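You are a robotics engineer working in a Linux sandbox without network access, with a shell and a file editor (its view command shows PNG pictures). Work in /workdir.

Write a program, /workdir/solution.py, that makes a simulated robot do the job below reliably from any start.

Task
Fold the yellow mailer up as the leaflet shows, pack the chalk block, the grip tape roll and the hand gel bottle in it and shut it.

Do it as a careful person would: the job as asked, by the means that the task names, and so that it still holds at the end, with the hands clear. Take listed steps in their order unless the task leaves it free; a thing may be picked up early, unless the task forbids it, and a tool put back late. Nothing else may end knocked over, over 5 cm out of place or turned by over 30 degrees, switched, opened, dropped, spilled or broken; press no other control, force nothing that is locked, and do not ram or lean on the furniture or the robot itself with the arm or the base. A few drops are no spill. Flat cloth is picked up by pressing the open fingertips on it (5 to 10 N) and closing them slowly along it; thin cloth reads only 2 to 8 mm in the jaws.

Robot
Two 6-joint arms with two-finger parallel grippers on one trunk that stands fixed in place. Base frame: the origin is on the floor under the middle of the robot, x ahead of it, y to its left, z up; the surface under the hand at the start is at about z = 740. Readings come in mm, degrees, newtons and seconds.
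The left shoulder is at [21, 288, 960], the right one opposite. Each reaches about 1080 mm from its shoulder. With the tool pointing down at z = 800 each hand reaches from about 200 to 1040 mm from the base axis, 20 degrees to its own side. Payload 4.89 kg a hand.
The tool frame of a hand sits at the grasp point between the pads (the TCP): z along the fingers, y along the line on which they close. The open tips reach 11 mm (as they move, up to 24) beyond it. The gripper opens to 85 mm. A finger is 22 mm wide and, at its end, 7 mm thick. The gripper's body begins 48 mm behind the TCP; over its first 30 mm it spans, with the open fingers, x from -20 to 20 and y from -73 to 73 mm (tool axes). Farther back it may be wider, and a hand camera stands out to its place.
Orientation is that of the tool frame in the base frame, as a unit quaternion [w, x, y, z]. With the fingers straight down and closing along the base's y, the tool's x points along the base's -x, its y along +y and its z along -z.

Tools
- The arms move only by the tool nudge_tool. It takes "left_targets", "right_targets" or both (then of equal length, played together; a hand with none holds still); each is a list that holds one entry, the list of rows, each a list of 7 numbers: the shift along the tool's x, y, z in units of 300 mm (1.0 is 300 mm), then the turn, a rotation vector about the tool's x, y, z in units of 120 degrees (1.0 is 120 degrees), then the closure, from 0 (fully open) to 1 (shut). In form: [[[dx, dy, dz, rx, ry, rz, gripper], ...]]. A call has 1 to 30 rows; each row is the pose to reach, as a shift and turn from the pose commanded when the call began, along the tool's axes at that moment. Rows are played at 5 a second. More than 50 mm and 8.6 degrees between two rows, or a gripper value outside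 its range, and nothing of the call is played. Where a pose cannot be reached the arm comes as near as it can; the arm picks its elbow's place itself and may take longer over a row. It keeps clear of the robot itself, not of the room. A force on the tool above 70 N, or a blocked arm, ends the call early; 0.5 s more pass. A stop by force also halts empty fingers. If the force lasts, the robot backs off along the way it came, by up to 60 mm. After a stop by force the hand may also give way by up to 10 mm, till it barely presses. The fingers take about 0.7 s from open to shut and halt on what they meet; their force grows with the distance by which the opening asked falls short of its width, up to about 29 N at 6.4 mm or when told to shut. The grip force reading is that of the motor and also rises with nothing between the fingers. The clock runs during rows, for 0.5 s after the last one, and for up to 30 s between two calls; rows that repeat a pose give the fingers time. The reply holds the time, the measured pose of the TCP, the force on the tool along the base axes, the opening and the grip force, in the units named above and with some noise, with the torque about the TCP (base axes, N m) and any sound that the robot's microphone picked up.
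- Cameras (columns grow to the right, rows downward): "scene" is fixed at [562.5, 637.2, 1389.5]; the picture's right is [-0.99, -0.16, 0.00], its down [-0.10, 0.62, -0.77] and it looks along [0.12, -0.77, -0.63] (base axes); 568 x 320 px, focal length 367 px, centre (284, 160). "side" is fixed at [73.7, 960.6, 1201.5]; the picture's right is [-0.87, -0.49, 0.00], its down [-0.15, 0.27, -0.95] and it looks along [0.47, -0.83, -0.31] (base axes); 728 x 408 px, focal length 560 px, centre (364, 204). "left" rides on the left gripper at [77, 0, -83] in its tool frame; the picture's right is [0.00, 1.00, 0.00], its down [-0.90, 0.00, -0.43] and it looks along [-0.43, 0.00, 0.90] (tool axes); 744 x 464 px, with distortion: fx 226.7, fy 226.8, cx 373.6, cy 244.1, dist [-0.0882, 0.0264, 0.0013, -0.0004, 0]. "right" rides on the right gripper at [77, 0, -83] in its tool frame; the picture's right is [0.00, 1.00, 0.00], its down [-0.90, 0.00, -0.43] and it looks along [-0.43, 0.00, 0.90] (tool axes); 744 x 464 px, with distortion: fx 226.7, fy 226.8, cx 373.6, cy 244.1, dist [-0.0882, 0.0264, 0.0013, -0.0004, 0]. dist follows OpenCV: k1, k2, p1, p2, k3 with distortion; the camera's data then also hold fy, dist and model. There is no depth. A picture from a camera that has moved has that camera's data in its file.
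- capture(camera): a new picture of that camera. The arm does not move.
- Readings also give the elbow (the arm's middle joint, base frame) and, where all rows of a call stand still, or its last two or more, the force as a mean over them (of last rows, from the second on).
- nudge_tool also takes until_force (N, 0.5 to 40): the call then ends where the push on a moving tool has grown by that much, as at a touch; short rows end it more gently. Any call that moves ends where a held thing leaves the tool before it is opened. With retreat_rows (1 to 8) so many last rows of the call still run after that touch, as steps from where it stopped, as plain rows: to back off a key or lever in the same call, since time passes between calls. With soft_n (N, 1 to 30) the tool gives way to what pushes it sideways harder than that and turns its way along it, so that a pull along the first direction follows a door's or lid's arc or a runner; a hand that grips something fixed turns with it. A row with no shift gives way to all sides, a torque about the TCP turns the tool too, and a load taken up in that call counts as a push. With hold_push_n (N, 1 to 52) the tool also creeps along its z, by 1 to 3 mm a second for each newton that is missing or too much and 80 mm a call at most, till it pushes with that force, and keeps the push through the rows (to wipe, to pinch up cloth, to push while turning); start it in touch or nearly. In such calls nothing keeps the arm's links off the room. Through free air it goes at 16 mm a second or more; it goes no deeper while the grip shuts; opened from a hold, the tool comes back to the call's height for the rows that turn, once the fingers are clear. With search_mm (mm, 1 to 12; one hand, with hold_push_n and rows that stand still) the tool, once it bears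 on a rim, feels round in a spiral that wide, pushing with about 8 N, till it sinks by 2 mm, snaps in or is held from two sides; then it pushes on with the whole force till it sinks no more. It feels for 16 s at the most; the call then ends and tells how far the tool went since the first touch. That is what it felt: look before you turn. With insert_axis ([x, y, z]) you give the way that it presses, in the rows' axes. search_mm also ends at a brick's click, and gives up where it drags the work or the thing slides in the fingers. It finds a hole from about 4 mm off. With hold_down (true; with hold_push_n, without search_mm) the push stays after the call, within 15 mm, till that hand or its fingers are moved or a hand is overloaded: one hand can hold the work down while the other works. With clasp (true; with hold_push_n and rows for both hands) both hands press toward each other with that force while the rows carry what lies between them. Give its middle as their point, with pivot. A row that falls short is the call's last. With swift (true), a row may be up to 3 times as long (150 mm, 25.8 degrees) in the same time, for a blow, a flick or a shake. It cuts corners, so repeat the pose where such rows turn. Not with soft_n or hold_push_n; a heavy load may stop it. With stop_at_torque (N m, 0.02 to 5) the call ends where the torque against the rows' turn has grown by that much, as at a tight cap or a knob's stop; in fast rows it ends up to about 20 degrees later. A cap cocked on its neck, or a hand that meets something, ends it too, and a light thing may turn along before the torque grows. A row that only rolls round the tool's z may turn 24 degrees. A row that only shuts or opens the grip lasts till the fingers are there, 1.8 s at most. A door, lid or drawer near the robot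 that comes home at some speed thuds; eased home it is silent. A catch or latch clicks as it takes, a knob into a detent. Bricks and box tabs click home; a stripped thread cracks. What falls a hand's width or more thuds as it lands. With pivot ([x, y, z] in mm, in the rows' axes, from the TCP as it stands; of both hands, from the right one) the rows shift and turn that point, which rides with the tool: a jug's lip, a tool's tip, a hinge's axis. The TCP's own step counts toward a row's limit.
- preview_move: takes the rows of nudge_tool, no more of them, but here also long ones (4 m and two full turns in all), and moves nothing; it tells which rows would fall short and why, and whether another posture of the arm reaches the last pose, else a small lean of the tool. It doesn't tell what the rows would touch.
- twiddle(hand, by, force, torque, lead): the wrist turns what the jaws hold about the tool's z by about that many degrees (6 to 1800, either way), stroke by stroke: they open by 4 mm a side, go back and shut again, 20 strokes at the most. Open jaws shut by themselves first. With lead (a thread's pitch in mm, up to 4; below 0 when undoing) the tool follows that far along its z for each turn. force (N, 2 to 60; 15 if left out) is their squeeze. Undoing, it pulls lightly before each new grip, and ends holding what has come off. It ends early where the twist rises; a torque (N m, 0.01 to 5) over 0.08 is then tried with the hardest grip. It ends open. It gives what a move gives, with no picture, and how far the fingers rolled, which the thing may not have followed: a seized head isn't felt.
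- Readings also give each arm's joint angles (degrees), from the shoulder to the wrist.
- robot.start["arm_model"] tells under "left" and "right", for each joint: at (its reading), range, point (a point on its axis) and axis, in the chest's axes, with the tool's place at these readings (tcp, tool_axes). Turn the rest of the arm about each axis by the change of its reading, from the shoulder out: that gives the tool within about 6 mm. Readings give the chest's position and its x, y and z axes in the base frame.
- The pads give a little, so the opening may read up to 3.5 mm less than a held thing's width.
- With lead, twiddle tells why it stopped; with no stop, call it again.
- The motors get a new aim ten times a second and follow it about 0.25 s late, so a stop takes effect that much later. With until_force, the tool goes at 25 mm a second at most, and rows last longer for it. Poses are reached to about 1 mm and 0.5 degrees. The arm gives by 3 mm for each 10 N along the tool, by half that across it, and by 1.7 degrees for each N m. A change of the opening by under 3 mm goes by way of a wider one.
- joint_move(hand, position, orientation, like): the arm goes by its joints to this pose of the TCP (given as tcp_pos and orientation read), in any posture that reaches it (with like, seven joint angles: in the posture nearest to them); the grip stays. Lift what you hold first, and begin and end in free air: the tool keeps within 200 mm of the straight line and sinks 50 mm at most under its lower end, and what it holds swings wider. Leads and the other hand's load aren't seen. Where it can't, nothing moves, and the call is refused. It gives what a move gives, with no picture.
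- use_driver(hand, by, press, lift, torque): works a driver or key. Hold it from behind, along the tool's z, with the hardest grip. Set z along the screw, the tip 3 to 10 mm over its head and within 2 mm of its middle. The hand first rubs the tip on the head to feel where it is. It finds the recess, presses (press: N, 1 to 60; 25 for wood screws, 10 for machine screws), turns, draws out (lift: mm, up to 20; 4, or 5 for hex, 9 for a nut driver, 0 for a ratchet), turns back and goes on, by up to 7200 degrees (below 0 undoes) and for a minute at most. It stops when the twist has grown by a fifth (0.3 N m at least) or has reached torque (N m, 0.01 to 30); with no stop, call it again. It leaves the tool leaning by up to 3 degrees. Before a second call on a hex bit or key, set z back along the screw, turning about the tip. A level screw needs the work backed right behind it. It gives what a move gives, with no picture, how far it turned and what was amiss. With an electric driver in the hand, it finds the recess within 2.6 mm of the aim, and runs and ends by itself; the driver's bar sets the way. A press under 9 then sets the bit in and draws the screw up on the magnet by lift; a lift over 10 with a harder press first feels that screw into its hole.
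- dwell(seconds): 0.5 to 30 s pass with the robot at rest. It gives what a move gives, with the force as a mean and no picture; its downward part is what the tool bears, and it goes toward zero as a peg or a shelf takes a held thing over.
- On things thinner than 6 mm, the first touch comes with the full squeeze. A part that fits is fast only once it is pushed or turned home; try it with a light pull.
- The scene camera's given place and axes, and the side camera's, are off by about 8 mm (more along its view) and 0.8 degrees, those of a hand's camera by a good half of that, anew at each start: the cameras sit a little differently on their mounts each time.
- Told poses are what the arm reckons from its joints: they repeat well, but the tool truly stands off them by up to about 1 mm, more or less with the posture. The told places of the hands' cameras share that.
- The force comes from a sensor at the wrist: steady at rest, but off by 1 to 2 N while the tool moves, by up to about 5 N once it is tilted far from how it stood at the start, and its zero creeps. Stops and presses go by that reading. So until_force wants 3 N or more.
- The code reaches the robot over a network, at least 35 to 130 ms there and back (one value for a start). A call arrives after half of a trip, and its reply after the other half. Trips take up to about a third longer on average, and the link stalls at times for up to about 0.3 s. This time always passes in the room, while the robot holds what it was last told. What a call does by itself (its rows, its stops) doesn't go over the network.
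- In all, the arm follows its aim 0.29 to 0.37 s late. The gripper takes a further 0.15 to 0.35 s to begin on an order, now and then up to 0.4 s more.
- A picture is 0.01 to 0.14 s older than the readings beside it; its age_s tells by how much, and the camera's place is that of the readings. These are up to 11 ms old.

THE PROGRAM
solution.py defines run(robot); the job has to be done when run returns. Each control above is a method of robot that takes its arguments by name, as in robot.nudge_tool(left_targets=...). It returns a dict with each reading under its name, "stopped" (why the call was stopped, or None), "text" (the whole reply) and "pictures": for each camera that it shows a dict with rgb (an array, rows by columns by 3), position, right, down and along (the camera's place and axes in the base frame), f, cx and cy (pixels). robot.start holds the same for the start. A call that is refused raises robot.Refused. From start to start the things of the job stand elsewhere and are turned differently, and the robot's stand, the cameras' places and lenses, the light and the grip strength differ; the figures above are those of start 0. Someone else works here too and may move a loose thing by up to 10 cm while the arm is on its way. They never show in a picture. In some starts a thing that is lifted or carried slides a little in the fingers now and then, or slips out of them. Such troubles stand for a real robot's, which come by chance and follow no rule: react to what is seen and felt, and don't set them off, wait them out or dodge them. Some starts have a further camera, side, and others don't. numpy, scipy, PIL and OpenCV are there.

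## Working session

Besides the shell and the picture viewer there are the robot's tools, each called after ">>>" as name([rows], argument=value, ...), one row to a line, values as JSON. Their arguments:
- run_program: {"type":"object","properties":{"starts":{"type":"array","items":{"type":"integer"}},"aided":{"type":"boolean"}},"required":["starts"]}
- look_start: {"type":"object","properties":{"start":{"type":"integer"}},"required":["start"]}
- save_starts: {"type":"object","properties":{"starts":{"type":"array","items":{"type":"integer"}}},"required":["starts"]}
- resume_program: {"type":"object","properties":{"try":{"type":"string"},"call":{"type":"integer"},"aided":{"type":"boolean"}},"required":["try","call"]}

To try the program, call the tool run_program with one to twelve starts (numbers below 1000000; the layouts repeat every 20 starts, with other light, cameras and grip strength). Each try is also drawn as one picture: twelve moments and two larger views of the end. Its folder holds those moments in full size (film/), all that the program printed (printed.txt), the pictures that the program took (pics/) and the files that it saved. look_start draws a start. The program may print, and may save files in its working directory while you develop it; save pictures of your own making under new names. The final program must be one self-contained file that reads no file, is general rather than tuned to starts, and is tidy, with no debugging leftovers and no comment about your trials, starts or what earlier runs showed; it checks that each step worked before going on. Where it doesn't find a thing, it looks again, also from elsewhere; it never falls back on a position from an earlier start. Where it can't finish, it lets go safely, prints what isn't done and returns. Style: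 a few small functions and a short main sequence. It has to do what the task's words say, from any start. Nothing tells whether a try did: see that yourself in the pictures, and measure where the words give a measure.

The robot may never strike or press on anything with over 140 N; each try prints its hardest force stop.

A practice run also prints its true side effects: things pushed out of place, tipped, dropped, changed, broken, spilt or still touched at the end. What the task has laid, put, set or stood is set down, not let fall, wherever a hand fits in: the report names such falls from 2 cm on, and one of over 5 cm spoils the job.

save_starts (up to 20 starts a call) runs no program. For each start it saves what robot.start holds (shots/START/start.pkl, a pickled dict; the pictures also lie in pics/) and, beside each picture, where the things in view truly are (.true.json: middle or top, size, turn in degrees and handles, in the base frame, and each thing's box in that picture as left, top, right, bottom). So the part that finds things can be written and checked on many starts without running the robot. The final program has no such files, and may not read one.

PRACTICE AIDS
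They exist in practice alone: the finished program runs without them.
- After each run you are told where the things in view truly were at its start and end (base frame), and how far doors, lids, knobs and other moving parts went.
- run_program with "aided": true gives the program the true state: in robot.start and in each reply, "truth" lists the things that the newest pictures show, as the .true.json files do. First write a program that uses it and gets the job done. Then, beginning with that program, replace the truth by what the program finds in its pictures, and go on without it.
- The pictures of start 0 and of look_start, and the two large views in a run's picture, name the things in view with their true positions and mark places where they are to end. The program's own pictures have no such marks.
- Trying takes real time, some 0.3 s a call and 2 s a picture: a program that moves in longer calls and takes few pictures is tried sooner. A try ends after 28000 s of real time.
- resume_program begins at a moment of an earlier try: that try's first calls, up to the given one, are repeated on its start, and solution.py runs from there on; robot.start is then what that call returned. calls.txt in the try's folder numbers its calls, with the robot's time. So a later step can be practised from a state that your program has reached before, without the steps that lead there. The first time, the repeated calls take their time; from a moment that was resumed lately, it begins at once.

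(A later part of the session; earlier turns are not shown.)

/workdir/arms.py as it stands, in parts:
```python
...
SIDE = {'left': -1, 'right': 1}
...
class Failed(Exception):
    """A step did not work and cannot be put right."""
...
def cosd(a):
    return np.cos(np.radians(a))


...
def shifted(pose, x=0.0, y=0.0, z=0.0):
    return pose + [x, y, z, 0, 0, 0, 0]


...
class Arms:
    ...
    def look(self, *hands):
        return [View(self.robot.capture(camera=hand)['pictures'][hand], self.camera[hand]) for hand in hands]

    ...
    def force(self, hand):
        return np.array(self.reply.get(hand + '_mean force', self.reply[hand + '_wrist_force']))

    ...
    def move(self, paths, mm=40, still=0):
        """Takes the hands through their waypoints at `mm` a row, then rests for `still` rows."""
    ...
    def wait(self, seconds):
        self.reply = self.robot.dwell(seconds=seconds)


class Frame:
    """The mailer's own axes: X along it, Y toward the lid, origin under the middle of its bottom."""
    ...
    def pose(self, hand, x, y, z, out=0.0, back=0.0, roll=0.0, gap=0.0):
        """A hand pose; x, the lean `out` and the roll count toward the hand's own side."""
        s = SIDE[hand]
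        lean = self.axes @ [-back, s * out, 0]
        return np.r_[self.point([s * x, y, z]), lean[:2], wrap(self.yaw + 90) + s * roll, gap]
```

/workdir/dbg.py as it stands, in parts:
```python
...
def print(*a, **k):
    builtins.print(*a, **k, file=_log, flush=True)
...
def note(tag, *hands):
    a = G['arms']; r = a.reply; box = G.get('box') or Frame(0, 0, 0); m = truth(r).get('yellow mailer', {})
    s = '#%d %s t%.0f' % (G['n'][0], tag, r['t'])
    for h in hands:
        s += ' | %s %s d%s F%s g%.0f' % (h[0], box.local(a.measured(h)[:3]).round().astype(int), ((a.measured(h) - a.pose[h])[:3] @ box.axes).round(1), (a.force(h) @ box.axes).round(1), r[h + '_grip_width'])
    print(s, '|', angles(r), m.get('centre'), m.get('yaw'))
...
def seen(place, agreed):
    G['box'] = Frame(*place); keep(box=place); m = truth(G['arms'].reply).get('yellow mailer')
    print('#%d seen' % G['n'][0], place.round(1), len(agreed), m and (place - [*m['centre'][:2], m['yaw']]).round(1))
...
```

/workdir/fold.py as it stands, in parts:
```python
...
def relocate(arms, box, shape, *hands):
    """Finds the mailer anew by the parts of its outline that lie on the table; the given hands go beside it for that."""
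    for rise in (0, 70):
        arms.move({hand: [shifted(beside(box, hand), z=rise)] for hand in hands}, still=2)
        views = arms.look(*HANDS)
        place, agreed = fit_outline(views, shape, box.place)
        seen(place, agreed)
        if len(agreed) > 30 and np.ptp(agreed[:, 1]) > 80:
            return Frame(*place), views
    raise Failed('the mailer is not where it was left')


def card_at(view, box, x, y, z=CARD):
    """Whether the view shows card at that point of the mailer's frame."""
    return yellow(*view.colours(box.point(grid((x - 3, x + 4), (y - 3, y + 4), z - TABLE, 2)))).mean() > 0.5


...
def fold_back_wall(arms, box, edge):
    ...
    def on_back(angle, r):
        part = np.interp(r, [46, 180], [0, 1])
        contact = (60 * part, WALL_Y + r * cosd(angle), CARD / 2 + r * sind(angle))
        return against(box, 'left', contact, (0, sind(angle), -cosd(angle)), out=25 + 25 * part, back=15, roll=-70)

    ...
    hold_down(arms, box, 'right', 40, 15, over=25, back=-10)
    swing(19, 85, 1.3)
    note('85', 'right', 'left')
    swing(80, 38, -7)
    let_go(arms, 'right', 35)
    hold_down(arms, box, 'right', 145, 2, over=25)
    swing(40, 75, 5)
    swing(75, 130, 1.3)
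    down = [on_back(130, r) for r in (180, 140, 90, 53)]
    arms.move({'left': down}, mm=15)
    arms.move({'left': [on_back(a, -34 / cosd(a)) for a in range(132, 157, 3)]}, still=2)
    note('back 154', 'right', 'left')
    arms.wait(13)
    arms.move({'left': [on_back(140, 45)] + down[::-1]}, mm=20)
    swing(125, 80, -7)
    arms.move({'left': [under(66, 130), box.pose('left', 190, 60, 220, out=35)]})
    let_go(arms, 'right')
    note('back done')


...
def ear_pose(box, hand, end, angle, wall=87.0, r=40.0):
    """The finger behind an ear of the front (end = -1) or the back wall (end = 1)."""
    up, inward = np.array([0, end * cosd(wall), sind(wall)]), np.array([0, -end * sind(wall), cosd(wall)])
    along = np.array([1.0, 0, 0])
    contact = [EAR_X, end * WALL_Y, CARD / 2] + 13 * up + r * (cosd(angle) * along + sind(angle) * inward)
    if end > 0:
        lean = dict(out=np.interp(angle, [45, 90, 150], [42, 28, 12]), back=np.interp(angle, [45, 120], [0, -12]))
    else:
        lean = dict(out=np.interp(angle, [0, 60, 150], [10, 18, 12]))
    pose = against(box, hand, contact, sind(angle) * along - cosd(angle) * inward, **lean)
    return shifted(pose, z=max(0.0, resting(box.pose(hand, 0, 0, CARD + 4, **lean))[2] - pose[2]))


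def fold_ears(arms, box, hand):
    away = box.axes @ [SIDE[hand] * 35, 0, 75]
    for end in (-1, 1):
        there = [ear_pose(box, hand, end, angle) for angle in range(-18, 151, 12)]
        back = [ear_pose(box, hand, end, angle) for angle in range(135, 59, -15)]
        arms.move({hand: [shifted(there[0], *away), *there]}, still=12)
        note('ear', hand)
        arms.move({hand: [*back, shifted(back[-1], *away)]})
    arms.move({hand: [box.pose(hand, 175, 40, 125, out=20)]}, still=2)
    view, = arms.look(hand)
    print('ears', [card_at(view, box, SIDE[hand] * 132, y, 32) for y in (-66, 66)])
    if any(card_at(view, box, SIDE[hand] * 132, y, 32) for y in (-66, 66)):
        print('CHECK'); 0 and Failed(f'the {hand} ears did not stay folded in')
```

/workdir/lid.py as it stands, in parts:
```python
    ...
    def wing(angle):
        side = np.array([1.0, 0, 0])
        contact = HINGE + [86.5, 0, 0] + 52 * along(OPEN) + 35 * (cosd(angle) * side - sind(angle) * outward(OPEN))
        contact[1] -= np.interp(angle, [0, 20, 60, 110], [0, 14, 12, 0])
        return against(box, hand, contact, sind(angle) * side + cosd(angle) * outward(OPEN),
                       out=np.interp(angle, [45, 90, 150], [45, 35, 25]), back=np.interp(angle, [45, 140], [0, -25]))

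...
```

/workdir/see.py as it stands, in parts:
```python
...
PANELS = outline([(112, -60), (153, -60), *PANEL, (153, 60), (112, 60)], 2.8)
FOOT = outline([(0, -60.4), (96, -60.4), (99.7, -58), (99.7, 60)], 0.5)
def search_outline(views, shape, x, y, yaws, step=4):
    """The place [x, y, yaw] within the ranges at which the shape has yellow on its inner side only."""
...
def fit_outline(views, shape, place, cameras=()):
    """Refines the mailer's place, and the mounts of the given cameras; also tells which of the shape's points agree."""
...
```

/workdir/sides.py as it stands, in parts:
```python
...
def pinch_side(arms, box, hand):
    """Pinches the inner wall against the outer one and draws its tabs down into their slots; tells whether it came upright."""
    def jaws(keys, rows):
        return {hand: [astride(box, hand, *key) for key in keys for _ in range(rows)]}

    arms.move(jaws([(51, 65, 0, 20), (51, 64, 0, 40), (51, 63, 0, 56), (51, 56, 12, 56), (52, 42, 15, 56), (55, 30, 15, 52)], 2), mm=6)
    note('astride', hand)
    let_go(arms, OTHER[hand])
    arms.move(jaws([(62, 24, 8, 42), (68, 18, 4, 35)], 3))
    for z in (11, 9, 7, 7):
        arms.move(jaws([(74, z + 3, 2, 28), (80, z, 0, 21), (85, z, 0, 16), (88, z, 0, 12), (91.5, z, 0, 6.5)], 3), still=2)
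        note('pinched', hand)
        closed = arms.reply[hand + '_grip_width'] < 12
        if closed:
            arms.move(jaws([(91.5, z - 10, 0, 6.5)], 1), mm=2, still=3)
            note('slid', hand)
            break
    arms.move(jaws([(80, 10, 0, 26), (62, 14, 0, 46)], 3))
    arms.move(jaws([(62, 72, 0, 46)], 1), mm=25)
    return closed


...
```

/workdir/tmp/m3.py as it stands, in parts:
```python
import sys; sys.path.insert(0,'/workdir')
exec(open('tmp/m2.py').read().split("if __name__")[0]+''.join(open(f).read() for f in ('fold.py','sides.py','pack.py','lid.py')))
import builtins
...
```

```bash
cd /workdir; cat see.py
```

```text
# ---------------------------------------------------------------- seeing
class View:
    """A hand camera's picture. `camera` holds the error of its mount and the colour that it gives to the table."""

    def __init__(self, picture, camera):
        self.picture, self.camera = picture, camera
        self.axes = np.array([picture['right'], picture['down'], picture['along']])

    def project(self, points, mount=None):
        mount = self.camera['mount'] if mount is None else mount
        p = self.picture
        local = ((points - p['position']) @ self.axes.T - mount[:3]) @ turn(*mount[3:])
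        depth = np.maximum(local[..., 2], 5.0)
        x, y = local[..., 0] / depth, local[..., 1] / depth
        k1, k2, p1, p2, k3 = p.get('dist', [0] * 5)
        r2 = np.minimum(x * x + y * y, 9.0)
        gain = 1 + k1 * r2 + k2 * r2 ** 2 + k3 * r2 ** 3
        return np.stack([(x * gain + 2 * p1 * x * y + p2 * (r2 + 2 * x * x)) * p['f'] + p['cx'] - 0.5,
                         (y * gain + p1 * (r2 + 2 * y * y) + 2 * p2 * x * y) * p.get('fy', p['f']) + p['cy'] - 0.5], -1)

    def colours(self, points):
        """Red, green and blue at a grid of points, with the table as 1; 0 outside the picture."""
        pixels = self.project(points).astype(np.float32)
        rgb = cv2.remap(self.picture['rgb'].astype(np.float32), pixels, None, cv2.INTER_LINEAR)
        return np.moveaxis(rgb / self.camera['table'], -1, 0)


def grid(x, y, z, step):
    """Points of a level patch that spans the ranges x and y."""
    xs, ys = np.meshgrid(np.arange(*x, step), np.arange(*y, step), indexing='ij')
    return np.stack([xs, ys, np.full(xs.shape, TABLE + z)], -1).astype(float)


def yellow(r, g, b):
    return (b < 0.62 * np.minimum(r, g)) & (r > 0.8 * g) & (r < 1.6 * g) & (g > 0.15)


def outline(corners, z):
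    """Points along a line that runs anticlockwise round the mailer's right half, and along its mirror image, with their normals."""
    points, normals = [], []
    for a, b in zip(np.array(corners[:-1], float), np.array(corners[1:], float)):
        length = np.linalg.norm(b - a)
        if length > 9:
            n = int(length / 4)
            points += [[*p, z] for p in np.linspace(a, b, n + 2)[1:-1]]
            normals += [[(b - a)[1] / length, (a - b)[0] / length, 0]] * n
    return np.array([np.vstack([v, np.array(v) * [-1, 1, 1]]) for v in (points, normals)])


PANEL = [(160, -56), (212.7, -53), (212.7, -42), (214.8, -39), (214.8, -23), (212.7, -19), (212.7, 19), (214.8, 23), (214.8, 39),
         (212.7, 42), (212.7, 53), (160, 56)]
BLANK = outline([(13, -113.8), (94, -113.8), (95, -111.7), (124, -109.8), (149.4, -96.2), (149.4, -65), (153, -60), *PANEL, (153, 60),
                 (149.3, 65), (149.3, 96), (124, 109.7), (119, 114), (113, 120), (108.3, 126.7), (119, 140.5), (132.6, 165), (132.6, 205.5),
                 (86.5, 221.8), (82.2, 229), (82.2, 258), (76.4, 271.6), (72, 274), (64, 277), (0, 277)], 2.8)
PANELS = outline([(112, -60), (153, -60), *PANEL, (153, 60), (112, 60)], 2.8)
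FOOT = outline([(0, -60.4), (96, -60.4), (99.7, -58), (99.7, 60)], 0.5)


def search_outline(views, shape, x, y, yaws, step=4):
    """The place [x, y, yaw] within the ranges at which the shape has yellow on its inner side only."""
    reach = int(np.linalg.norm(shape[0], axis=1).max() / step) + 5
    patch = grid((x[0] - reach * step, x[1] + reach * step), (y[0] - reach * step, y[1] + reach * step), shape[0, 0, 2], step)
    seen = 0
    for view in views:
        r, g, b = view.colours(patch)
        seen = seen + np.where(yellow(r, g, b), 1.0, -1.0 * (g > 0.3)).astype(np.float32)
    best = []
    for yaw in yaws:
        pattern = np.zeros((2 * reach + 1, 2 * reach + 1), np.float32)
        for distance in (-12, -6, 6, 12):
            cells = np.rint((shape[0] + distance * shape[1]) @ turn(z=yaw).T / step).astype(int) + reach
            np.add.at(pattern, (cells[:, 0], cells[:, 1]), -np.sign(distance))
        score = cv2.matchTemplate(seen, pattern, cv2.TM_CCORR)
        i, j = np.unravel_index(score.argmax(), score.shape)
        best.append((score[i, j], *patch[i + reach, j + reach, :2], yaw))
    return np.array(max(best)[1:])


def edges(view, shape, box, reach):
    """The points of the shape near which the yellow ends, with the pixels where it does and the way across the edge there."""
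    points, normals = box.point(shape[0]), shape[1] @ box.axes.T
    offsets = np.arange(-reach - 3, reach + 3.1, 0.5)
    r, g, b = view.colours(points[:, None] + offsets[:, None] * normals[:, None])
    fall = np.maximum(-np.gradient((r + g) / 2 - b, axis=1), 0)
    is_yellow = yellow(r, g, b)
    ends = is_yellow[:, :-12] & ~is_yellow[:, 12:] & (g[:, 12:] > 0.02)
    peak = (fall[:, 6:-6] * ends).argmax(1) + 6
    weight = fall ** 2 * (np.abs(np.arange(len(offsets)) - peak[:, None]) <= 5)
    found = points + ((weight @ offsets) / (weight.sum(1) + 1e-9))[:, None] * normals
    pixels = view.project(found)
    way = view.project(found + np.cross([0, 0, 1], normals)) - pixels
    across = way[:, ::-1] * [1, -1] / np.maximum(np.linalg.norm(way, axis=1), 1e-9)[:, None]
    good = ends.any(1)
    return shape[0][good], pixels[good], across[good]


def fit_outline(views, shape, place, cameras=()):
    """Refines the mailer's place, and the mounts of the given cameras; also tells which of the shape's points agree."""
    def errors(values):
        box = Frame(*values[:3])
        mounts = {id(camera): values[3 + 6 * k:9 + 6 * k] for k, camera in enumerate(cameras)}
        return np.concatenate([((view.project(box.point(points), mounts.get(id(view.camera))) - pixels) * across).sum(1)
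                               for view, (points, pixels, across) in zip(views, found)])

    values = np.concatenate([place, *(camera['mount'] for camera in cameras)])
    firmness = np.r_[0.02, 0.02, 0.05, np.tile([0.1] * 3 + [0.4] * 3, len(cameras))]
    prior = np.r_[place, np.zeros(6 * len(cameras))]
    for reach in (14, 8, 4, 3):
        found = [edges(view, shape, Frame(*values[:3]), reach) for view in views]
        values = least_squares(lambda v: np.r_[errors(v), firmness * (v - prior)], values, loss='cauchy', f_scale=reach / 6).x
        for k, camera in enumerate(cameras):
            camera['mount'] = values[3 + 6 * k:9 + 6 * k]
    return values[:3], np.vstack([points for points, _, _ in found])[np.abs(errors(values)) < 1.0]


def balance(view, box):
    """Takes the colour of the table round the flat blank as the camera's unit."""
    around = view.colours(box.point(BLANK[0] + 25 * BLANK[1])[None])[:, 0].T
    around = around[(around[:, 1] > 0.6 * np.percentile(around[:, 1], 80)) & ~yellow(*around.T)]
    view.camera['table'] = view.camera['table'] * np.median(around, axis=0)


def table_edges(views, place):
    """Where the table ends toward the robot (x) and on the left (y)."""
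    def border(patch):
        """The first row of the patch that is table."""
        rise = 0
        for view in views:
            r, g, b = view.colours(patch)
            bare = ~yellow(r, g, b) & (r > 0.03)
            rise = rise + (np.clip(r[4:] - r[:-4], 0, 0.5) * bare[4:] * bare[:-4]).sum(1)
        return patch[rise.argmax() + 2, 0]

    x, y = place[:2]
    front = border(grid((x - 380, x - 40), (y - 400, y + 150), 0, 1))[0] - 1.5
    return front, border(grid((front + 10, front + 250), (y + 100, y + 450), 0, 1).swapaxes(0, 1)[::-1])[1]


def block(xs, ys, zs, chamfer=0.0):
    return np.array([(x - np.sign(x) * chamfer * k, y - np.sign(y) * chamfer * (1 - k), z) for x in xs for y in ys for z in zs for k in (0, 1)])


# size; colour: a test; solid: the corners of the part that has this colour; white: a white spot beside that part
LOOKS = {
    'hand gel bottle': dict(size=(85, 40, 22), colour=lambda r, g, b: (r < 0.62 * g) & (b > 1.05 * g) & (b < 1.6 * g),
                            solid=block((-42, 25), (-20, 20), (4, 19), 3.5), white=(34, 0, 17)),
    'chalk block': dict(size=(75, 50, 30), colour=lambda r, g, b: (r < 0.9 * g) & (b > 1.5 * g),
                        solid=block((-37, 37), (-25, -6), (30,)), white=(0, 20, 30)),
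    'grip tape roll': dict(size=(51, 51, 25), colour=lambda r, g, b: (r < 0.76 * g) & (b > 0.62 * g) & (b < 1.05 * g),
                           solid=np.array([(25.5 * cosd(a), 25.5 * sind(a), z) for a in range(0, 360, 15) for z in (1, 25)]), white=None)}
WAYS = np.array([(cosd(a), sind(a)) for a in range(0, 360, 10)]).T


def fit_item(view, looks, blob, floor):
    """Lays the item's coloured part, as the camera would see it, over the points of a blob: (misfit, [x, y, yaw])."""
    eye = view.picture['position'] + view.camera['mount'][:3] @ view.axes
    extent = (blob[:, :2] @ WAYS).max(0)

    def errors(v):
        rays = Frame(*v[:3]).point(looks['solid'] + [0, 0, floor]) - eye
        return ((eye + rays * (blob[0, 2] - eye[2]) / rays[:, 2:])[:, :2] @ WAYS).max(0) + v[3] - extent

    def whiteness(v):
        spot = grid((-3, 4), (-3, 4), floor - TABLE, 2) + looks['white']
        return view.colours(Frame(*v[:3]).point(spot))[2].mean()

    long = np.linalg.eigh(np.cov(blob[:, :2].T))[1][:, 1]
    yaws = np.degrees(np.arctan2(long[1], long[0])) + np.array([0, 180] if looks['white'] else [0])
    fits = [least_squares(errors, [*blob[:, :2].mean(0), yaw, 0], diff_step=1e-4) for yaw in yaws]
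    fit = max(fits, key=lambda f: whiteness(f.x)) if looks['white'] else fits[0]
    misfit = np.sqrt(np.mean(fit.fun ** 2)) + abs(fit.x[3]) / 2
    slant = np.linalg.norm(fit.x[:2] - eye[:2]) / (eye[2] - TABLE)
    return (misfit + 2 * slant if misfit < 3 else np.inf), fit.x[:3]


def spot_item(views, name, x, y, floor=0.0):
    """The item's place [x, y, yaw] within these ranges, lying `floor` mm over the table; None if no view shows it whole."""
    looks, fits = LOOKS[name], [(np.inf, None)]
    patch = grid(x, y, floor + looks['size'][2], 1.0)
    for view in views:
        r, g, b = view.colours(patch)
        mask = cv2.morphologyEx((looks['colour'](r, g, b) & (g > 0.22)).astype(np.uint8), cv2.MORPH_OPEN, np.ones((3, 3)))
        count, labels, stats, _ = cv2.connectedComponentsWithStats(cv2.morphologyEx(mask, cv2.MORPH_CLOSE, np.ones((5, 5))))
        fits += [fit_item(view, looks, patch[labels == k], floor) for k in range(1, count) if 700 < stats[k, 4] < 5000]
    return min(fits, key=lambda fit: fit[0])[1]
```

```bash
cd /workdir; cat pack.py lid.py; cat tmp/m4.py
```

```text
# ---------------------------------------------------------------- packing
GATE = 255.0        # this far beside the box's middle, the hand passes the upright lid and its wings
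GRIP_HEIGHT = 4.0   # of the finger ends on an item
# turn of the jaws in the box, X and Y at which the item is set down, X to which it is then pushed
PACKING = {'hand gel bottle': (0, -28, 7, -57), 'chalk block': (0, 14, 7, -9), 'grip tape roll': (90, 49, -3, 49)}


def room(box, place):
    """How far a place on the table is from the open box and its wings."""
    return np.linalg.norm(np.maximum(np.abs(box.local([*place[:2], TABLE])[:2] - [0, 12]) - [132, 74], 0))


def is_inside(box, place):
    return (np.abs(box.local([*place[:2], TABLE])[:2]) < [90, WALL_Y]).all()


def is_packed(box, name, place):
    (_, _, y, x), (length, width, _) = PACKING[name], LOOKS[name]['size']
    straight = length == width or abs(wrap(place[2] - box.yaw - 90, 180)) < 8
    return straight and (np.abs(box.local([*place[:2], TABLE])[:2] - [x, y]) < [7, 11]).all()


def packing_place(box, edges, items):
    """A place on the table for the open box, in easy reach of both hands and with room round the items outside it."""
    def cost(goal):
        way = np.vstack([Frame(*p).point(grid((-100, 101), (-62, 63), -TABLE, 25)) for p in places_along([box.place, goal], 20)])
        margins = [(room(Frame(*goal), at) - 120, distance(way, name, at).min() - 20) for name, at in items.items()]
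        return abs(goal[1] - 20) + abs(goal[0] - 560) / 2 + np.sum(np.minimum(margins, 0) ** 2)

    return Frame(*min((np.array([x, y, -90]) for x in np.arange(max(edges[0] + 80, 540), edges[0] + 240, 20)
                       for y in np.arange(-20, edges[1] - 190, 20)), key=cost))


def find_box(arms, box, *hands):
    """Finds the folded box by the foot of its walls; the given hands go beside it for that."""
    for _ in range(3):
        arms.move({hand: [lifted(arms.pose[hand], 130), box.pose(hand, 200, -70, 130, out=20)] for hand in hands}, still=2)
        views = arms.look(*HANDS)
        place, agreed = fit_outline(views, FOOT, box.place)
        seen(place, agreed)
        if len(agreed) > 0.6 * len(FOOT[0]):
            return Frame(*place)
        x, y, yaw = box.place
        box = Frame(*search_outline(views, FOOT, (x - 120, x + 120), (y - 120, y + 120), np.arange(yaw - 45, yaw + 46, 3)))
    raise Failed('the box is not where it was left')


def round_lid(box, start, end):
    """Waypoints from one pose of the right hand to another, beside the upright lid unless they are close together."""
    corners = [shifted(pose, *(box.axes @ [max(0.0, GATE - box.local(pose[:3])[0]), 0, 0])) for pose in (start, end)]
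    return [start, end] if np.linalg.norm(start[:2] - end[:2]) < 80 else [start, *corners, end]


def grasp_pose(box, name, place, z, play):
    """The right hand across the item with that much play, its camera toward its shoulder."""
    away = place[:2] - SHOULDER['right']
    length, width, _ = LOOKS[name]['size']
    roll = box.yaw + 90 + PACKING[name][0] if is_inside(box, place) else np.degrees(np.arctan2(away[1], away[0]))
    if length != width:
        roll += wrap(place[2] - roll, 180)
    return resting(upright('right', *place[:2], z, roll, width + play, reach=900))


def holds(arms, name):
    return abs(arms.reply['right_grip_width'] - LOOKS[name]['size'][1] + 1) < 3.5


def grip(arms, box, name, place):
    """Goes down round the item, shuts the fingers and lifts it a little; tells whether it is held."""
    floor, play = (CARD, 9) if is_inside(box, place) else (0, 14)
    arms.touch('right', [grasp_pose(box, name, place, z, play) for z in (48, floor + GRIP_HEIGHT)], 10)
    low = arms.pose['right']
    if low[2] > TABLE + floor + LOOKS[name]['size'][2] - 8:
        return False
    tight = opened(low, low[6] - play - 7)
    arms.move({'right': [tight] * 5 + [shifted(tight, z=6)]}, still=1)
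    note('gripped', 'right')
    if holds(arms, name):
        return True
    arms.move({'right': [low]}, still=4)
    return False


def put_in(arms, box, name):
    """Carries the held item round the lid, sets it down in the box and pushes it to its place."""
    def inside(x, z, gap, pitch=0.0):
        return box.pose('right', x, y, z, out=-pitch * sind(spin), back=pitch * cosd(spin), roll=spin, gap=gap)

    (spin, x, y, goal), width, held = PACKING[name], LOOKS[name]['size'][1], lifted(arms.pose['right'], 85)
    pitch = held[3:5] @ [-sind(held[5]), cosd(held[5])]
    if not is_inside(box, held):
        arms.move({'right': round_lid(box, held, inside(GATE, 85, held[6], pitch))})
        box, held = find_box(arms, box, 'left'), arms.pose['right']
    arms.move({'right': [held, inside(x, 85, held[6], pitch)]}, still=1)
    note('over', 'right')
    if holds(arms, name):
        arms.move({'right': [inside(x, 36, held[6], pitch)]}, mm=25)
        arms.touch('right', [inside(x, GRIP_HEIGHT - 1, held[6], pitch)], 4)
        note('down', 'right')
    if holds(arms, name):
        free = opened(arms.pose['right'], width + 6)
        arms.move({'right': [free] * 5 + [lifted(free, 75)]}, mm=20)
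        if goal != x:
            start, end = x + width / 2 + 21, goal + width / 2 + 12.5
            arms.move({'right': [inside(start, 70, 0)] * 4 + [inside(start, 40, 0)]}, mm=20)
            if not arms.touch('right', [inside(start, 8, 0)], 6):
                arms.move({'right': [inside(end, 8, 0), inside(end, 8, 0), inside(end + 6, 10, 0)]}, mm=6)
    arms.move({'right': [lifted(arms.pose['right'], 100), box.pose('right', 0, 10, 100, gap=85)]}, still=4)
    return box


def pack(arms, box, items, edges):
    """Packs the items in turn; whatever is not seen in its place afterwards is found and gripped anew."""
    for _ in range(16):
        loose = {name: place for name, place in items.items() if not is_packed(box, name, place)}
        if not loose:
            return box
        name, place = next(iter(loose.items()))
        if room(box, place) < 70 and not is_inside(box, place):
            goal = packing_place(box, edges, {name: at for name, at in loose.items() if not is_inside(box, at)})
            before, box = box, find_box(arms, drag_box(arms, box, goal, 'left'), 'left')
            items = {name: at + (box.place - before.place) * is_inside(before, at) for name, at in items.items()}
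        over = grasp_pose(box, name, place, 62, 22)
        arms.move({'right': round_lid(box, lifted(arms.pose['right'], 110), lifted(over, 110)) + [over]}, still=2)
        items[name] = find_item(arms, name, edges, arms.look('right'))
        print('item', name, place.round(1), items[name].round(1), G_item(name))
        if np.abs(grasp_pose(box, name, items[name], 62, 22) - arms.pose['right']).max() < 8 and grip(arms, box, name, items[name]):
            box = put_in(arms, box, name)
            views = arms.look('right')
            for other in [other for other in items if other == name or is_inside(box, items[other])]:
                items[other] = find_item(arms, other, edges, views)
                print('lies', other, box.local([*items[other][:2], TABLE]).round(1), items[other].round(1), G_item(other))
        keep(items=items)
    raise Failed('the things do not all lie in their places in the box')


# ---------------------------------------------------------------- shutting the lid
HINGE = np.array([0.0, 65.3, 56.4])     # of the lid, on the back wall
LID = 114.5                             # crease to crease
OPEN = -6.0                             # the open lid's tilt toward the front


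def along(tilt):
    return np.array([0.0, -sind(tilt), cosd(tilt)])


def outward(tilt):
    return np.array([0.0, cosd(tilt), sind(tilt)])


def grip_wall(arms, box, hand):
    def jaws(z, gap):
        return box.pose(hand, 95, -16, z, back=-36, gap=gap)

    arms.move({hand: [jaws(130, 34), jaws(60, 34), jaws(42, 34)]}, mm=30, still=1)
    arms.move({hand: [jaws(42, 0)]}, still=5)
    note('wall gripped', hand)
    if not 5 < arms.reply[hand + '_grip_width'] < 14:
        raise Failed('the side wall is not between the fingers')


def release_wall(arms, box, hand):
    loose = opened(arms.pose[hand], 30)
    arms.move({hand: [loose] * 4 + [shifted(loose, *(70 * box.axes @ along(36))), box.pose(hand, 200, -100, 130, back=-20, gap=30)]})


def fold_wing(arms, box, hand, far=150):
    def wing(angle):
        side = np.array([1.0, 0, 0])
        contact = HINGE + [86.5, 0, 0] + 52 * along(OPEN) + 35 * (cosd(angle) * side - sind(angle) * outward(OPEN))
        contact[1] -= np.interp(angle, [0, 20, 60, 110], [0, 14, 12, 0])
        return against(box, hand, contact, sind(angle) * side + cosd(angle) * outward(OPEN),
                       out=np.interp(angle, [45, 90, 150], [45, 35, 25]), back=np.interp(angle, [45, 140], [0, -25]))

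    away = box.axes @ [SIDE[hand] * 60, 0, 20]
    arms.move({hand: [box.pose(hand, 200, 0, 130, out=30), shifted(wing(-18), *away), wing(-18)]})
    arms.move({hand: [*map(wing, range(-10, far + 1, 10))]}, mm=10, still=16)
    note('wing', hand)
    arms.move({hand: [*map(wing, range(far - 15, 44, -15)), shifted(wing(45), *away), box.pose(hand, 180, -20, 140)]}, still=2)
    note('wing released', hand)
    if card_at(*arms.look(hand), box, SIDE[hand] * 108, 68, 90):
        print('CHECK'); 0 and Failed(f'the {hand} wing did not stay folded in')


def bend_tuck(arms, box, hand):
    """Breaks the tuck's crease by gripping the flap and turning it forward."""
    crease = np.array([45.0, 66.0, HINGE[2] + LID])

    def gripping(angle, d, gap):
        return box.pose(hand, *(crease + d * along(angle)), back=-angle, roll=90, gap=gap)

    arms.move({hand: [box.pose(hand, 180, 50, 250, roll=70, gap=70), gripping(0, 80, 70), gripping(0, 14, 70)]}, mm=30, still=1)
    arms.move({hand: [gripping(0, 14, 0)]}, still=6)
    note('tuck gripped', hand)
    if not 1 < arms.reply[hand + '_grip_width'] < 6:
        raise Failed('the tuck flap is not between the fingers')
    arms.move({hand: [gripping(a, 14, 0) for a in range(0, 77, 4)]}, still=8)
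    note('tuck bent', hand)
    arms.move({hand: [gripping(a, 14, 0) for a in range(70, 39, -6)] + [gripping(40, 14, 24)] * 4 + [gripping(40, 65, 24)]})
    note('tuck released', hand)


def press_wall(arms, box, hand):
    """Holds the box down by the top of a side wall, clear of the lid."""
    spot = box.pose(hand, 103, 0, 56, out=25, roll=90)
    arms.move({hand: [shifted(spot, z=60), shifted(spot, z=10)]}, still=3)
    before = arms.force(hand)
    arms.move({hand: [shifted(spot, z=-10)]}, mm=4, still=3)
    push = arms.force(hand) - before
    if push[2] < 10:
        raise Failed('the holding hand is not on the side wall')
    arms.move({hand: [shifted(arms.pose[hand], *(0.45 * push[:2]))]}, still=2)
    note('wall pressed', hand)


def shut_lid(arms, box, hand, gap=44.0):
    def crease(tilt):
        return HINGE + [-25, np.interp(tilt, [20, 45], [-3, 0]), 0] + LID * along(tilt)

    def on_tuck(tilt, angle, lean):
        """The front finger's end on the tuck, which is turned by `angle` from the lid."""
        normal = outward(tilt + angle)
        sunk = min(ahead * -outward(lean) @ normal + up * along(lean) @ normal for ahead, up in ((-4, 0), (3, 0), (8.7, 4)))
        end = crease(tilt) + 35 * along(tilt + angle) + (CARD / 2 - sunk) * normal
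        return box.pose(hand, *(end + (4 + gap / 2) * outward(lean)), back=-lean, roll=90, gap=gap)

    def on_lid(tilt, lean):
        """The rear finger's end on the lid."""
        end = crease(tilt) - 30 * along(tilt) + CARD / 2 * outward(tilt)
        return box.pose(hand, *(end - gap / 2 * outward(lean)), back=-lean, roll=90, gap=gap)

    start = on_tuck(-14, 40, -8)
    arms.move({hand: [shifted(start, z=45)] * 3 + [start]}, mm=20)
    for k in ((-3, 40, -8), (6, 43, -8), (12, 50, -8), (16, 62, -8), (19, 76, -8), (21, 90, -10), (23, 100, -11), (35, 100, 1), (50, 100, 16), (60, 100, 26), (69, 100, 35)):
        arms.move({hand: [on_tuck(*k)]}, mm=4, still=1)
        note(str(k), hand)
        if np.linalg.norm(arms.force(hand)) > 20:
            raise Failed('the lid jams')
    for k in ((70, 33), (75, 18), (80, 6), (85, -4), (90, -8), (93, -8)):
        arms.move({hand: [on_lid(*k)]}, mm=3, still=2)
        note(str(k), hand)
    arms.wait(10)
    arms.move({hand: [on_lid(86, -8), on_lid(78, -8), on_lid(60, -8)]}, mm=6)
    note('shut', hand)


def sticks_out(view, box):
    """Whether the view shows card round the outline of the shut box."""
    def cover(x, y, z):
        corners = cv2.convexHull(np.rint(view.project(box.point(block((-x, x), (-y, y + 4), (0, z))))).astype(np.int32))
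        return cv2.fillConvexPoly(np.zeros(view.picture['rgb'].shape[:2], np.uint8), corners, 1).astype(bool)

    around = view.picture['rgb'][cover(120, 85, 80) & ~cover(103, 67, 63)] / view.camera['table']
    print('sticks out', yellow(*around.T).mean().round(4), len(around))
    return yellow(*around.T).mean() > 0.01


def shut_box(arms, box):
    """Steps 6 and 7 of the leaflet."""
    grip_wall(arms, box, 'left')
    fold_wing(arms, box, 'right')
    release_wall(arms, box, 'left')
    grip_wall(arms, box, 'right')
    fold_wing(arms, box, 'left')
    bend_tuck(arms, box, 'left')
    release_wall(arms, box, 'right')
    place, agreed = fit_outline(arms.look('right'), FOOT, box.place)
    seen(place, agreed)
    box = Frame(*place)
    press_wall(arms, box, 'right')
    shut_lid(arms, box, 'left')
    let_go(arms, 'right')
    box = find_box(arms, box, *HANDS)
    if any([sticks_out(view, box) for view in arms.look(*HANDS)]):
        raise Failed('the lid is not shut with its wings and tuck inside')
exec(open('tmp/m3.py').read().split("for i in map")[0])
grip_=grip
for i in map(int,sys.argv[1:]):
    T=truth(i); P=lambda n: np.array([*T[n]['centre'][:2],T[n]['yaw']]); items={n:P(n) for n in LOOKS}; edges=(E[i],Lf[i]); box=Frame(*folding_place(edges))
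    m=Mock(i,every=6); arms=Arms(m); builtins.print('==',i,edges,box.place.round(),{n:distance(box.point(BLANK[0]),n,p).min().round() for n,p in items.items()}); print=lambda *a:None; keep=lambda **k:None
    sticks_out=lambda *a:False
    def find_item(a,n,*k):
        if a.pose['right'][6]==85 and abs(a.pose['right'][2]-840)<1: return np.r_[PB.point([PACKING[n][3],PACKING[n][2],0])[:2],0.]
        return items[n]
    arms.move({hand: [upright(hand, box.place[0]+50, box.place[1] - 150 * SIDE[hand], 170, gap=0)] for hand in HANDS})
    lock_side=lambda a,b,h: (pinch_side(a,b,h),a.move({h:[b.pose(h,95,-5,75)]}))
    box=fold_box(arms,box,edges); PB=g=packing_place(box,edges,items); builtins.print('  left side at',box.place.round(),'pack at',g.place)
    box=find_box(arms,drag_box(arms,box,g,'left'),*HANDS)
    box=pack(arms,box,items,edges)
    shut_box(arms,find_box(arms,box,*HANDS)); builtins.print('  t',round(m.st['t']),m.n)
```

```bash
cd /workdir; for r in runs/040_start{26,27,14,12} runs/037_start{18,0,17,8}; do grep " seen" $r/log.txt | sed -E 's/\[ */[/g; s/ +/ /g' | awk '{printf "%s ", $6}'; echo; done; for r in runs/040_start{26,27,14,12}; do grep " seen" $r/log.txt | sed -E 's/\[ */[/g; s/ +/ /g; s/ \]/]/g' | awk '{printf "%s,%s,%s ", $7,$8,$9}'; echo; done; python3 -c "
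exec(open('arms.py').read()+open('see.py').read()); print(len(FOOT[0]),len(PANELS[0]))"; cat place.py
```

```text
0 0 0 0 186 190 116 205 92 209 ] 96 92 63 131 95 94 79 127 77 126 
0 0 0 188 188 115 215 90 204 94 88 ] ] ] ] ] ] 129 ] 127 
0 0 0 189 195 122 197 81 195 90 ] 97 67 ] 90 ] ] ] 77 125 
0 ] 0 184 195 ] ] 96 ] 95 99 111 ] 137 98 98 85 ] 77 125 
0 0 158 165 117 160 75 173 95 96 91 58 ] ] 77 127 
0 0 0 0 180 ] 106 204 95 213 96 101 101 60 138 133 78 127 
0 0 176 190 120 215 94 208 99 105 104 64 136 129 77 ] 
0 0 176 181 133 ] 82 ] 85 94 104 64 125 100 77 111 
[0.6,0.1,-0.3] [0.,-0.,0.2] [-0.2,-0.1,0.5] [-0.5,-0.4,0.2] [0.2,-0.6,0.5] [-0.6,-0.7,0.1] [0.1,-0.7,-0.3] [-0.3,-0.7,-0.3] [-0.2,-0.2,-0.3] [-0.7,-0.,-0.3] [-1.2,-0.3,-0.] [-0.5,-0.2,0.5] [-1.2,-0.3,-0.6] [-1.3,0.6,0.1] [1.7,-2.4,-0.2] [1.9,-0.1,-0.3] [2.1,0.4,-0.2] [2.2,-1.9,-0.1] [1.6,1.2,0.1] [1.4,0.6,0.4] [1.5,1.,0.4] 
[-0.4,-1.,0.6] [-0.,-0.2,0.5] [0.3,0.3,0.6] [-0.4,-0.1,-0.1] [-0.3,-0.3,0.4] [-0.7,0.5,0.6] [-1.,-0.2,-0.3] [-0.9,-0.1,-0.3] [-0.3,-0.6,-0.3] [-0.8,1.,-0.4] [-0.4,0.8,0.1] [-1.8,-0.8,0.] [-0.8,-0.7,0.] [1.1,-1.5,0.] [1.,2.1,0.] [0.9,1.9,-0.] [1.2,-1.5,0.] [1.1,-1.2,0.1] [0.3,2.4,0.] [0.9,2.4,-0.4] 
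[-1.4,0.7,-0.1] [-1.9,0.9,0.4] [-2.3,0.3,-0.3] [-2.,0.7,-0.1] [-1.6,0.4,0.2] [-1.6,1.1,0.4] [-2.,0.5,0.5] [-1.8,0.7,0.5] [-1.7,0.3,0.5] [-0.4,0.9,0.2] [-0.7,1.2,-0.] [-2.4,0.2,-0.3] [-2.6,-0.,-0.3] [-1.1,-1.2,-0.] [-1.1,1.8,-0.1] [-1.1,2.1,-0.] [-0.9,-1.,-0.] [-0.8,1.8,-0.] [-0.2,1.5,-0.6] [-1.,2.1,0.2] 
[1.,-0.7,-0.2] [0.1,-0.4,-0.] [0.6,-0.8,0.7] [0.5,-0.6,-0.1] [0.2,-0.1,0.3] [0.5,-0.3,-0.] [0.5,-0.3,-0.] [0.1,0.2,-0.1] [0.4,-0.9,0.] [-0.6,-0.1,0.3] [-0.9,0.,0.6] [-0.8,-0.3,-0.6] [-0.2,0.,0.] [1.8,-2.,0.1] [1.3,0.3,-0.1] [0.9,0.2,-0.1] [1.5,-1.,0.2] [1.8,-1.2,-0.] [2.5,1.8,-0.1] [1.8,0.9,-0.3] 
106 134


# ---------------------------------------------------------------- finding and placing the blank
OVERHANG = 20.0             # while folding, the table's edge lies this far in front of the mailer's middle
ASIDE = 214.0               # and its left edge this far beside it
MIDDLE = (0.0, 50.0, 0.0)   # of the flat blank
NOTCH = (121.5, 122.3)      # between a back ear and a wing
SHOULDER = {'left': (60.0, 420.0), 'right': (60.0, -420.0)}


def upright(hand, x, y, z, roll=0.0, gap=85.0, reach=885.0):
    """The fingers down at that point, the wrist leaning toward the shoulder as far as it must to reach it."""
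    away = np.array([x, y]) - SHOULDER[hand]
    lean = np.degrees(np.arcsin(np.clip((np.linalg.norm(away) - reach) / 266, 0, 0.7))) * unit(away)
    return np.r_[x, y, TABLE + z, lean[1], -lean[0], roll, gap]


def find_blank(arms, calibrate=False):
    for x in (None, 620, 780, 500):
        if x:
            arms.move({hand: [lifted(arms.pose[hand], 200), upright(hand, x, 80 - 170 * SIDE[hand], 290)] for hand in HANDS}, still=2)
        views = arms.look(*HANDS)
        rough = search_outline(views, BLANK, (380, 1000), (-250, 450), range(-180, 180, 3))
        place, agreed = fit_outline(views, BLANK, rough, list(arms.camera.values()) * calibrate)
        if len(agreed) > 0.7 * len(BLANK[0]):
            return place
    raise Failed('the flat mailer was not found')


def survey(arms):
    """Calibrates the hand cameras on the flat blank; gives the table's front and left edge."""
    for _ in range(3):
        place, views = find_blank(arms, calibrate=True), []
        x, y, _ = Frame(*place).point(MIDDLE)
        for ahead, aside, z, roll in ((0, 130, 230, 90), (60, 110, 130, 35), (10, 130, 150, -15)):
            arms.move({hand: [upright(hand, x + ahead, y - SIDE[hand] * aside, z, SIDE[hand] * roll)] for hand in HANDS}, still=2)
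            views += arms.look(*HANDS)
        for view in views[:2]:
            balance(view, Frame(*place))
        place, agreed = fit_outline(views, BLANK, place, list(arms.camera.values()))
        print('calibrated', place.round(1), len(agreed), {h: c['mount'].round(1) for h, c in arms.camera.items()})
        if len(agreed) > 0.45 * len(views) * len(BLANK[0]):
            return table_edges(views[:2], place)
    raise Failed('the cameras do not agree on the flat mailer')


def distance(points, name, place):
    """How far points on the table are from an item."""
    local = np.abs(Frame(*place).local(points)[..., :2])
    length, width, _ = LOOKS[name]['size']
    if length == width:
        return np.linalg.norm(local, axis=-1) - width / 2
    return np.linalg.norm(np.maximum(local - [length / 2, width / 2], 0), axis=-1)


def places_along(route, step):
    places = [route[0]]
    for goal in route[1:]:
        change = goal - places[-1]
        n = int(np.ceil((np.hypot(*change[:2]) + 3 * abs(change[2])) / step))
        places += list(np.linspace(places[-1], goal, n + 1)[1:])
    return np.array(places)


def swept(route):
    return np.array([Frame(*place).point(BLANK[0, ::2]) for place in places_along(route, 25)])


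def plan_slide(place, goal, items, edges):
    """The shortest way for the blank to the goal that keeps it off the items and the fingers on the table."""
    def cost(route):
        points = swept(route)
        notches = np.array([Frame(*p).point([(s * NOTCH[0], NOTCH[1], 0) for s in (-1, 1)]) for p in places_along(route, 25)])
        margins = [distance(points, name, at).min(1) - 25 for name, at in items.items()]
        margins += [edges[1] + 45 - points[..., 1].max(1), edges[0] + 440 - points[..., 0].max(1),
                    edges[1] - 25 - notches[..., 1].max(1), notches[..., 0].min(1) - edges[0] - 25]
        return 25 * len(points) + 0.1 * np.sum(np.maximum(-np.array(margins), 0) ** 3)

    def through(x, y, part):
        yaw = place[2] + part * (goal[2] - place[2])
        return np.r_[([x, y, 0] - turn(z=yaw) @ MIDDLE)[:2], yaw]

    place = np.r_[place[:2], goal[2] + wrap(place[2] - goal[2])]
    routes = [[place, goal]] + [[place, through(edges[0] + x, edges[1] - y, a), through(edges[0] + x, edges[1] - y, b), goal]
                                for x in range(80, 290, 30) for y in range(170, 270, 20) for a, b in ((0, 0), (0, 1), (0.3, 0.7), (1, 1))]
    return min(routes, key=cost)


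def slide(arms, route):
    """Cages the blank with a fingertip in each notch and slides it along the route, as far as the wrists can turn; gives the place reached."""
    places = places_along(route, 6.5)
    if abs(places[-1, 2] - places[0, 2]) > 100:
        places = places[np.abs(places[:, 2] - places[-1, 2]) > 85]
    middle = places[[0, -1], 2].mean()
    flip, spin = (1 if sind(middle) < 0 else -1), wrap(middle + 90, 180) - middle

    def finger(hand, place, spread, z):
        x, y, _ = Frame(*place).point([flip * SIDE[hand] * (NOTCH[0] + spread), NOTCH[1] + spread / 4, 0])
        pose = upright(hand, x, y, z, place[2] + spin, 0)
        frame = axes(pose)
        corner = sum(size * np.tanh(frame[2, k] * 10) * frame[:, k] for k, size in ((0, 11), (1, 7)))
        return resting(shifted(pose, corner[0], corner[1]))

    def both(keys, **options):
        arms.move({hand: [finger(hand, *key) for key in keys] for hand in HANDS}, **options)

    first, last = places[0], places[-1]
    both([(first, 14, 80), (first, 14, 25), (first, 14, 10), (first, 14, 5)], still=2)
    seen, agreed = fit_outline(arms.look(*HANDS), BLANK, first)
    print('at the notches', (seen - first).round(1), len(agreed))
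    if len(agreed) < 50 or np.abs(seen - first).max() > 6:
        both([(first, 14, 60)])
        return first
    both([(first, 14, -0.5)] * 2 + [(first, 7, -0.5)] + [(place, 0, -0.5) for place in places], mm=45, still=1)
    both([(last, 4, -0.5), (last, 6, 8), (last, 8, 60)], mm=30)
    return last


def folding_place(edges):
    """At the table's edge, where fingers can get under the blank, and no farther left than the right wrist can pass the left shoulder."""
    x = edges[0] + OVERHANG
    return np.array([x, min(edges[1] - ASIDE, 343 - np.sqrt(max(0.0, 222 ** 2 - (x - 305) ** 2))), -90])


def place_blank(arms, items, edges):
    goal = folding_place(edges)
    for _ in range(7):
        place = find_blank(arms)
        seen(place, [])
        if (np.abs(place - goal) < [5, 9, 2.5]).all():
            return Frame(*place)
        route = plan_slide(place, goal, items, edges)
        print('route', np.round(route), {name: distance(swept(route), name, at).min().round() for name, at in items.items()})
        x, y, _ = Frame(*slide(arms, route)).point(MIDDLE)
        arms.move({hand: [upright(hand, x, y - 150 * SIDE[hand], 170, gap=0)] for hand in HANDS}, still=2)
    raise Failed('the flat mailer could not be slid to the edge of the table')


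def find_item(arms, name, edges, views=()):
    """Looks for an item in these views and then from more places over the table."""
    x, y = (edges[0] - 20, edges[0] + 520), (edges[1] - 760, edges[1])
    place = spot_item(views, name, x, y)
    for ahead, aside, roll in ((250, 520, 0), (330, 600, 40), (150, 450, -30), (330, 400, 0), (200, 380, 30)):
        if place is None:
            arms.move({'right': [lifted(arms.pose['right'], 240), upright('right', edges[0] + ahead, edges[1] - aside, 240, roll)]}, still=2)
            views[:] = arms.look('right')
            place = spot_item(views, name, x, y)
    if place is None:
        raise Failed(f'the {name} was not found')
    return place
```

```bash
cd /workdir; python3 - <<'E'
import re
s=open('fold.py').read()
s=s.replace('''        place, agreed = fit_outline(views, shape, box.place)
        seen(place, agreed)
        if len(agreed) > 30 and np.ptp(agreed[:, 1]) > 80:
            return Frame(*place), views
''','''        place, agreed = fit_outline(views, shape, box.place)
        if len(agreed) < 48:
            place, agreed = fit_outline(views, shape, search_near(views, shape, box.place))
        seen(place, agreed)
        if len(agreed) >= 48:
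            return Frame(*place), views
''')
s=s.replace('''    down = [on_back(130, r) for r in (180, 140, 90, 53)]
    arms.move({'left': down}, mm=15)
    arms.move({'left': [on_back(a, -34 / cosd(a)) for a in range(132, 157, 3)]}, still=2)
    note('back 154', 'right', 'left')
    arms.wait(13)
    arms.move({'left': [on_back(140, 45)] + down[::-1]}, mm=20)
''','''    down = [on_back(130, r) for r in (180, 140, 90, 65)]
    arms.move({'left': down}, mm=15)
    arms.move({'left': [on_back(a, -42 / cosd(a)) for a in range(132, 160, 3)]}, still=3)
    note('back 154', 'right', 'left')
    for _ in range(2):
        missing = 22 - arms.force('left')[2]
        arms.move({'left': [shifted(arms.pose['left'], z=-np.clip(0.5 * missing, 0, 5))]}, mm=2, still=3)
        note('back more', 'right', 'left')
    arms.wait(12)
    arms.move({'left': [on_back(140, 55)] + down[::-1]}, mm=20)
''')
s=s.replace('''        lean = dict(out=np.interp(angle, [0, 60, 150], [10, 18, 12]))''','''        lean = dict(out=np.interp(angle, [0, 60, 150], [10, 18, 12]), back=np.interp(angle, [-20, 20], [5, 0]))''')
a=s.index('def fold_ears')
s=s[:a]+'''def fold_ears(arms, box, hand):
    away, ends = box.axes @ [SIDE[hand] * 35, 0, 75], (-1, 1)
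    for _ in range(2):
        for end in ends:
            there = [ear_pose(box, hand, end, angle) for angle in range(-36, 151, 12)] + [ear_pose(box, hand, end, 150)]
            back = [ear_pose(box, hand, end, angle) for angle in range(135, 59, -15)]
            arms.move({hand: [shifted(there[0], *away), *there]}, still=12)
            note('ear', hand)
            arms.move({hand: [*back, shifted(back[-1], *away)]})
        arms.move({hand: [box.pose(hand, 175, 40, 125, out=20)]}, still=2)
        view, = arms.look(hand)
        ends = [end for end in ends if card_at(view, box, SIDE[hand] * 132, end * 66, 32)]
        print('ears', ends)
        if not ends:
            return
    raise Failed(f'the {hand} ears did not stay folded in')
'''
s=s.replace("range(-36, 151, 12)] + [ear_pose(box, hand, end, 150)]","np.linspace(-34, 150, 16)]")
open('fold.py','w').write(s)
s=open('see.py').read()
s=s.replace('''def edges(view''','''def search_near(views, shape, place):
    x, y, yaw = place
    return search_outline(views, shape, (x - 120, x + 120), (y - 120, y + 120), np.arange(yaw - 45, yaw + 46, 3))


def edges(view''')
open('see.py','w').write(s)
s=open('pack.py').read()
s=s.replace('''        x, y, yaw = box.place
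        box = Frame(*search_outline(views, FOOT, (x - 120, x + 120), (y - 120, y + 120), np.arange(yaw - 45, yaw + 46, 3)))
''','''        box = Frame(*search_near(views, FOOT, box.place))
''')
open('pack.py','w').write(s)
s=open('sides.py').read()
s=s.replace("for z in (11, 9, 7, 7):","for z in (10, 8, 7, 7):")
open('sides.py','w').write(s)
s=open('lid.py').read()
old=s[s.index("    arms.move({hand: [box.pose(hand, 200, 0, 130, out=30)"):s.index("def bend_tuck")]
new='''    for _ in range(2):
        arms.move({hand: [box.pose(hand, 200, 0, 130, out=30), shifted(wing(-18), *away), wing(-18)]})
        arms.move({hand: [*map(wing, range(-10, far + 1, 10))]}, mm=10, still=16)
        note('wing', hand)
        arms.move({hand: [*map(wing, range(far - 15, 44, -15)), shifted(wing(45), *away), box.pose(hand, 180, -20, 140)]}, still=2)
        note('wing released', hand)
        if not card_at(*arms.look(hand), box, SIDE[hand] * 108, 68, 90):
            return
    raise Failed(f'the {hand} wing did not stay folded in')


'''
s=s.replace(old,new)
open('lid.py','w').write(s)
E
./mk.sh $(cat parts.txt) dbg.py main.py; time python3 tmp/m4.py 10 0 14 18 2>&1 | tail -30
```

```text
== 0 (385, 247) [405.  33. -90.] {'hand gel bottle': np.float64(165.0), 'chalk block': np.float64(101.0), 'grip tape roll': np.float64(46.0)}
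     after held #31 {'right near': ([121.0, -22.0, 936.0], 139)}
     after held #32 {'right near': ([228.0, -22.0, 973.0], 134)}
     after front 150 #33 {'right near': ([183.0, -77.0, 1071.0], 144)}
     after front nudged #66 {'right near': ([185.0, -130.0, 921.0], 151)}
     after front nudged #67 {'right near': ([213.0, -140.0, 992.0], 152)}
     after held #85 {'left near': ([185.0, 120.0, 921.0], 149)}
     after held #86 {'left near': ([213.0, 130.0, 992.0], 151)}
  left side at [405. -43. -90.] pack at [560  20 -90]
  t 504 179
== 14 (385, 297) [405.  83. -90.] {'hand gel bottle': np.float64(175.0), 'chalk block': np.float64(43.0), 'grip tape roll': np.float64(143.0)}
     after held #31 {'right near': ([121.0, 28.0, 936.0], 131)}
     after held #32 {'right near': ([228.0, 28.0, 973.0], 127)}
     after front 150 #33 {'right near': ([183.0, -27.0, 1071.0], 136)}
     after front released #34 {'right near': ([211.0, -48.0, 1082.0], 137)}
     after held #48 {'left near': ([366.0, 293.0, 1010.0], 151)}
     after front nudged #66 {'right near': ([185.0, -80.0, 921.0], 144)}
     after front nudged #67 {'right near': ([206.0, -86.0, 952.0], 144)}
     after held #85 {'left near': ([185.0, 120.0, 921.0], 149)}
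     after held #86 {'left near': ([213.0, 130.0, 992.0], 151)}
  left side at [405. -43. -90.] pack at [560  40 -90]
  t 510 179
== 18 (435, 247) [455.  33. -90.] {'hand gel bottle': np.float64(102.0), 'chalk block': np.float64(88.0), 'grip tape roll': np.float64(95.0)}
     after held #31 {'right near': ([171.0, -22.0, 936.0], 137)}
     after held #32 {'right near': ([206.0, -22.0, 983.0], 135)}
     after front 150 #33 {'right near': ([210.0, -22.0, 986.0], 135)}
     after held #85 {'left near': ([235.0, 156.0, 994.0], 152)}
     after held #86 {'left near': ([263.0, 166.0, 992.0], 151)}
  left side at [455.  -7. -90.] pack at [560  40 -90]
  t 505 179
real	1m13.590s
user	1m12.990s
sys	0m0.139s
```

```bash
cd /workdir; python3 tmp/m4.py 10 2>&1 | tail -14
```

```text
     after held #32 {'right near': ([207.0, 90.0, 993.0], 118)}
     after front 150 #33 {'right near': ([183.0, 35.0, 1071.0], 127)}
     after front released #34 {'right near': ([211.0, 14.0, 1082.0], 128)}
     after held #48 {'left near': ([366.0, 355.0, 1010.0], 153)}
     after ear #50 {'left near': ([372.0, 368.0, 1034.0], 151)}
     after ear #51 {'left near': ([373.0, 335.0, 999.0], 152)}
     after ear #53 {'left near': ([371.0, 295.0, 1006.0], 150)}
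     after front nudged #66 {'right near': ([185.0, -19.0, 921.0], 136)}
     after front nudged #67 {'right near': ([227.0, -22.0, 1025.0], 134)}
     after held #85 {'left near': ([185.0, 120.0, 921.0], 149)}
     after held #86 {'left near': ([213.0, 130.0, 992.0], 151)}
  left side at [405. -43. -90.] pack at [540 180 -90]
     after wing released #144 {'left near': ([349.0, 380.0, 1119.0], 151)}
  t 509 179
```

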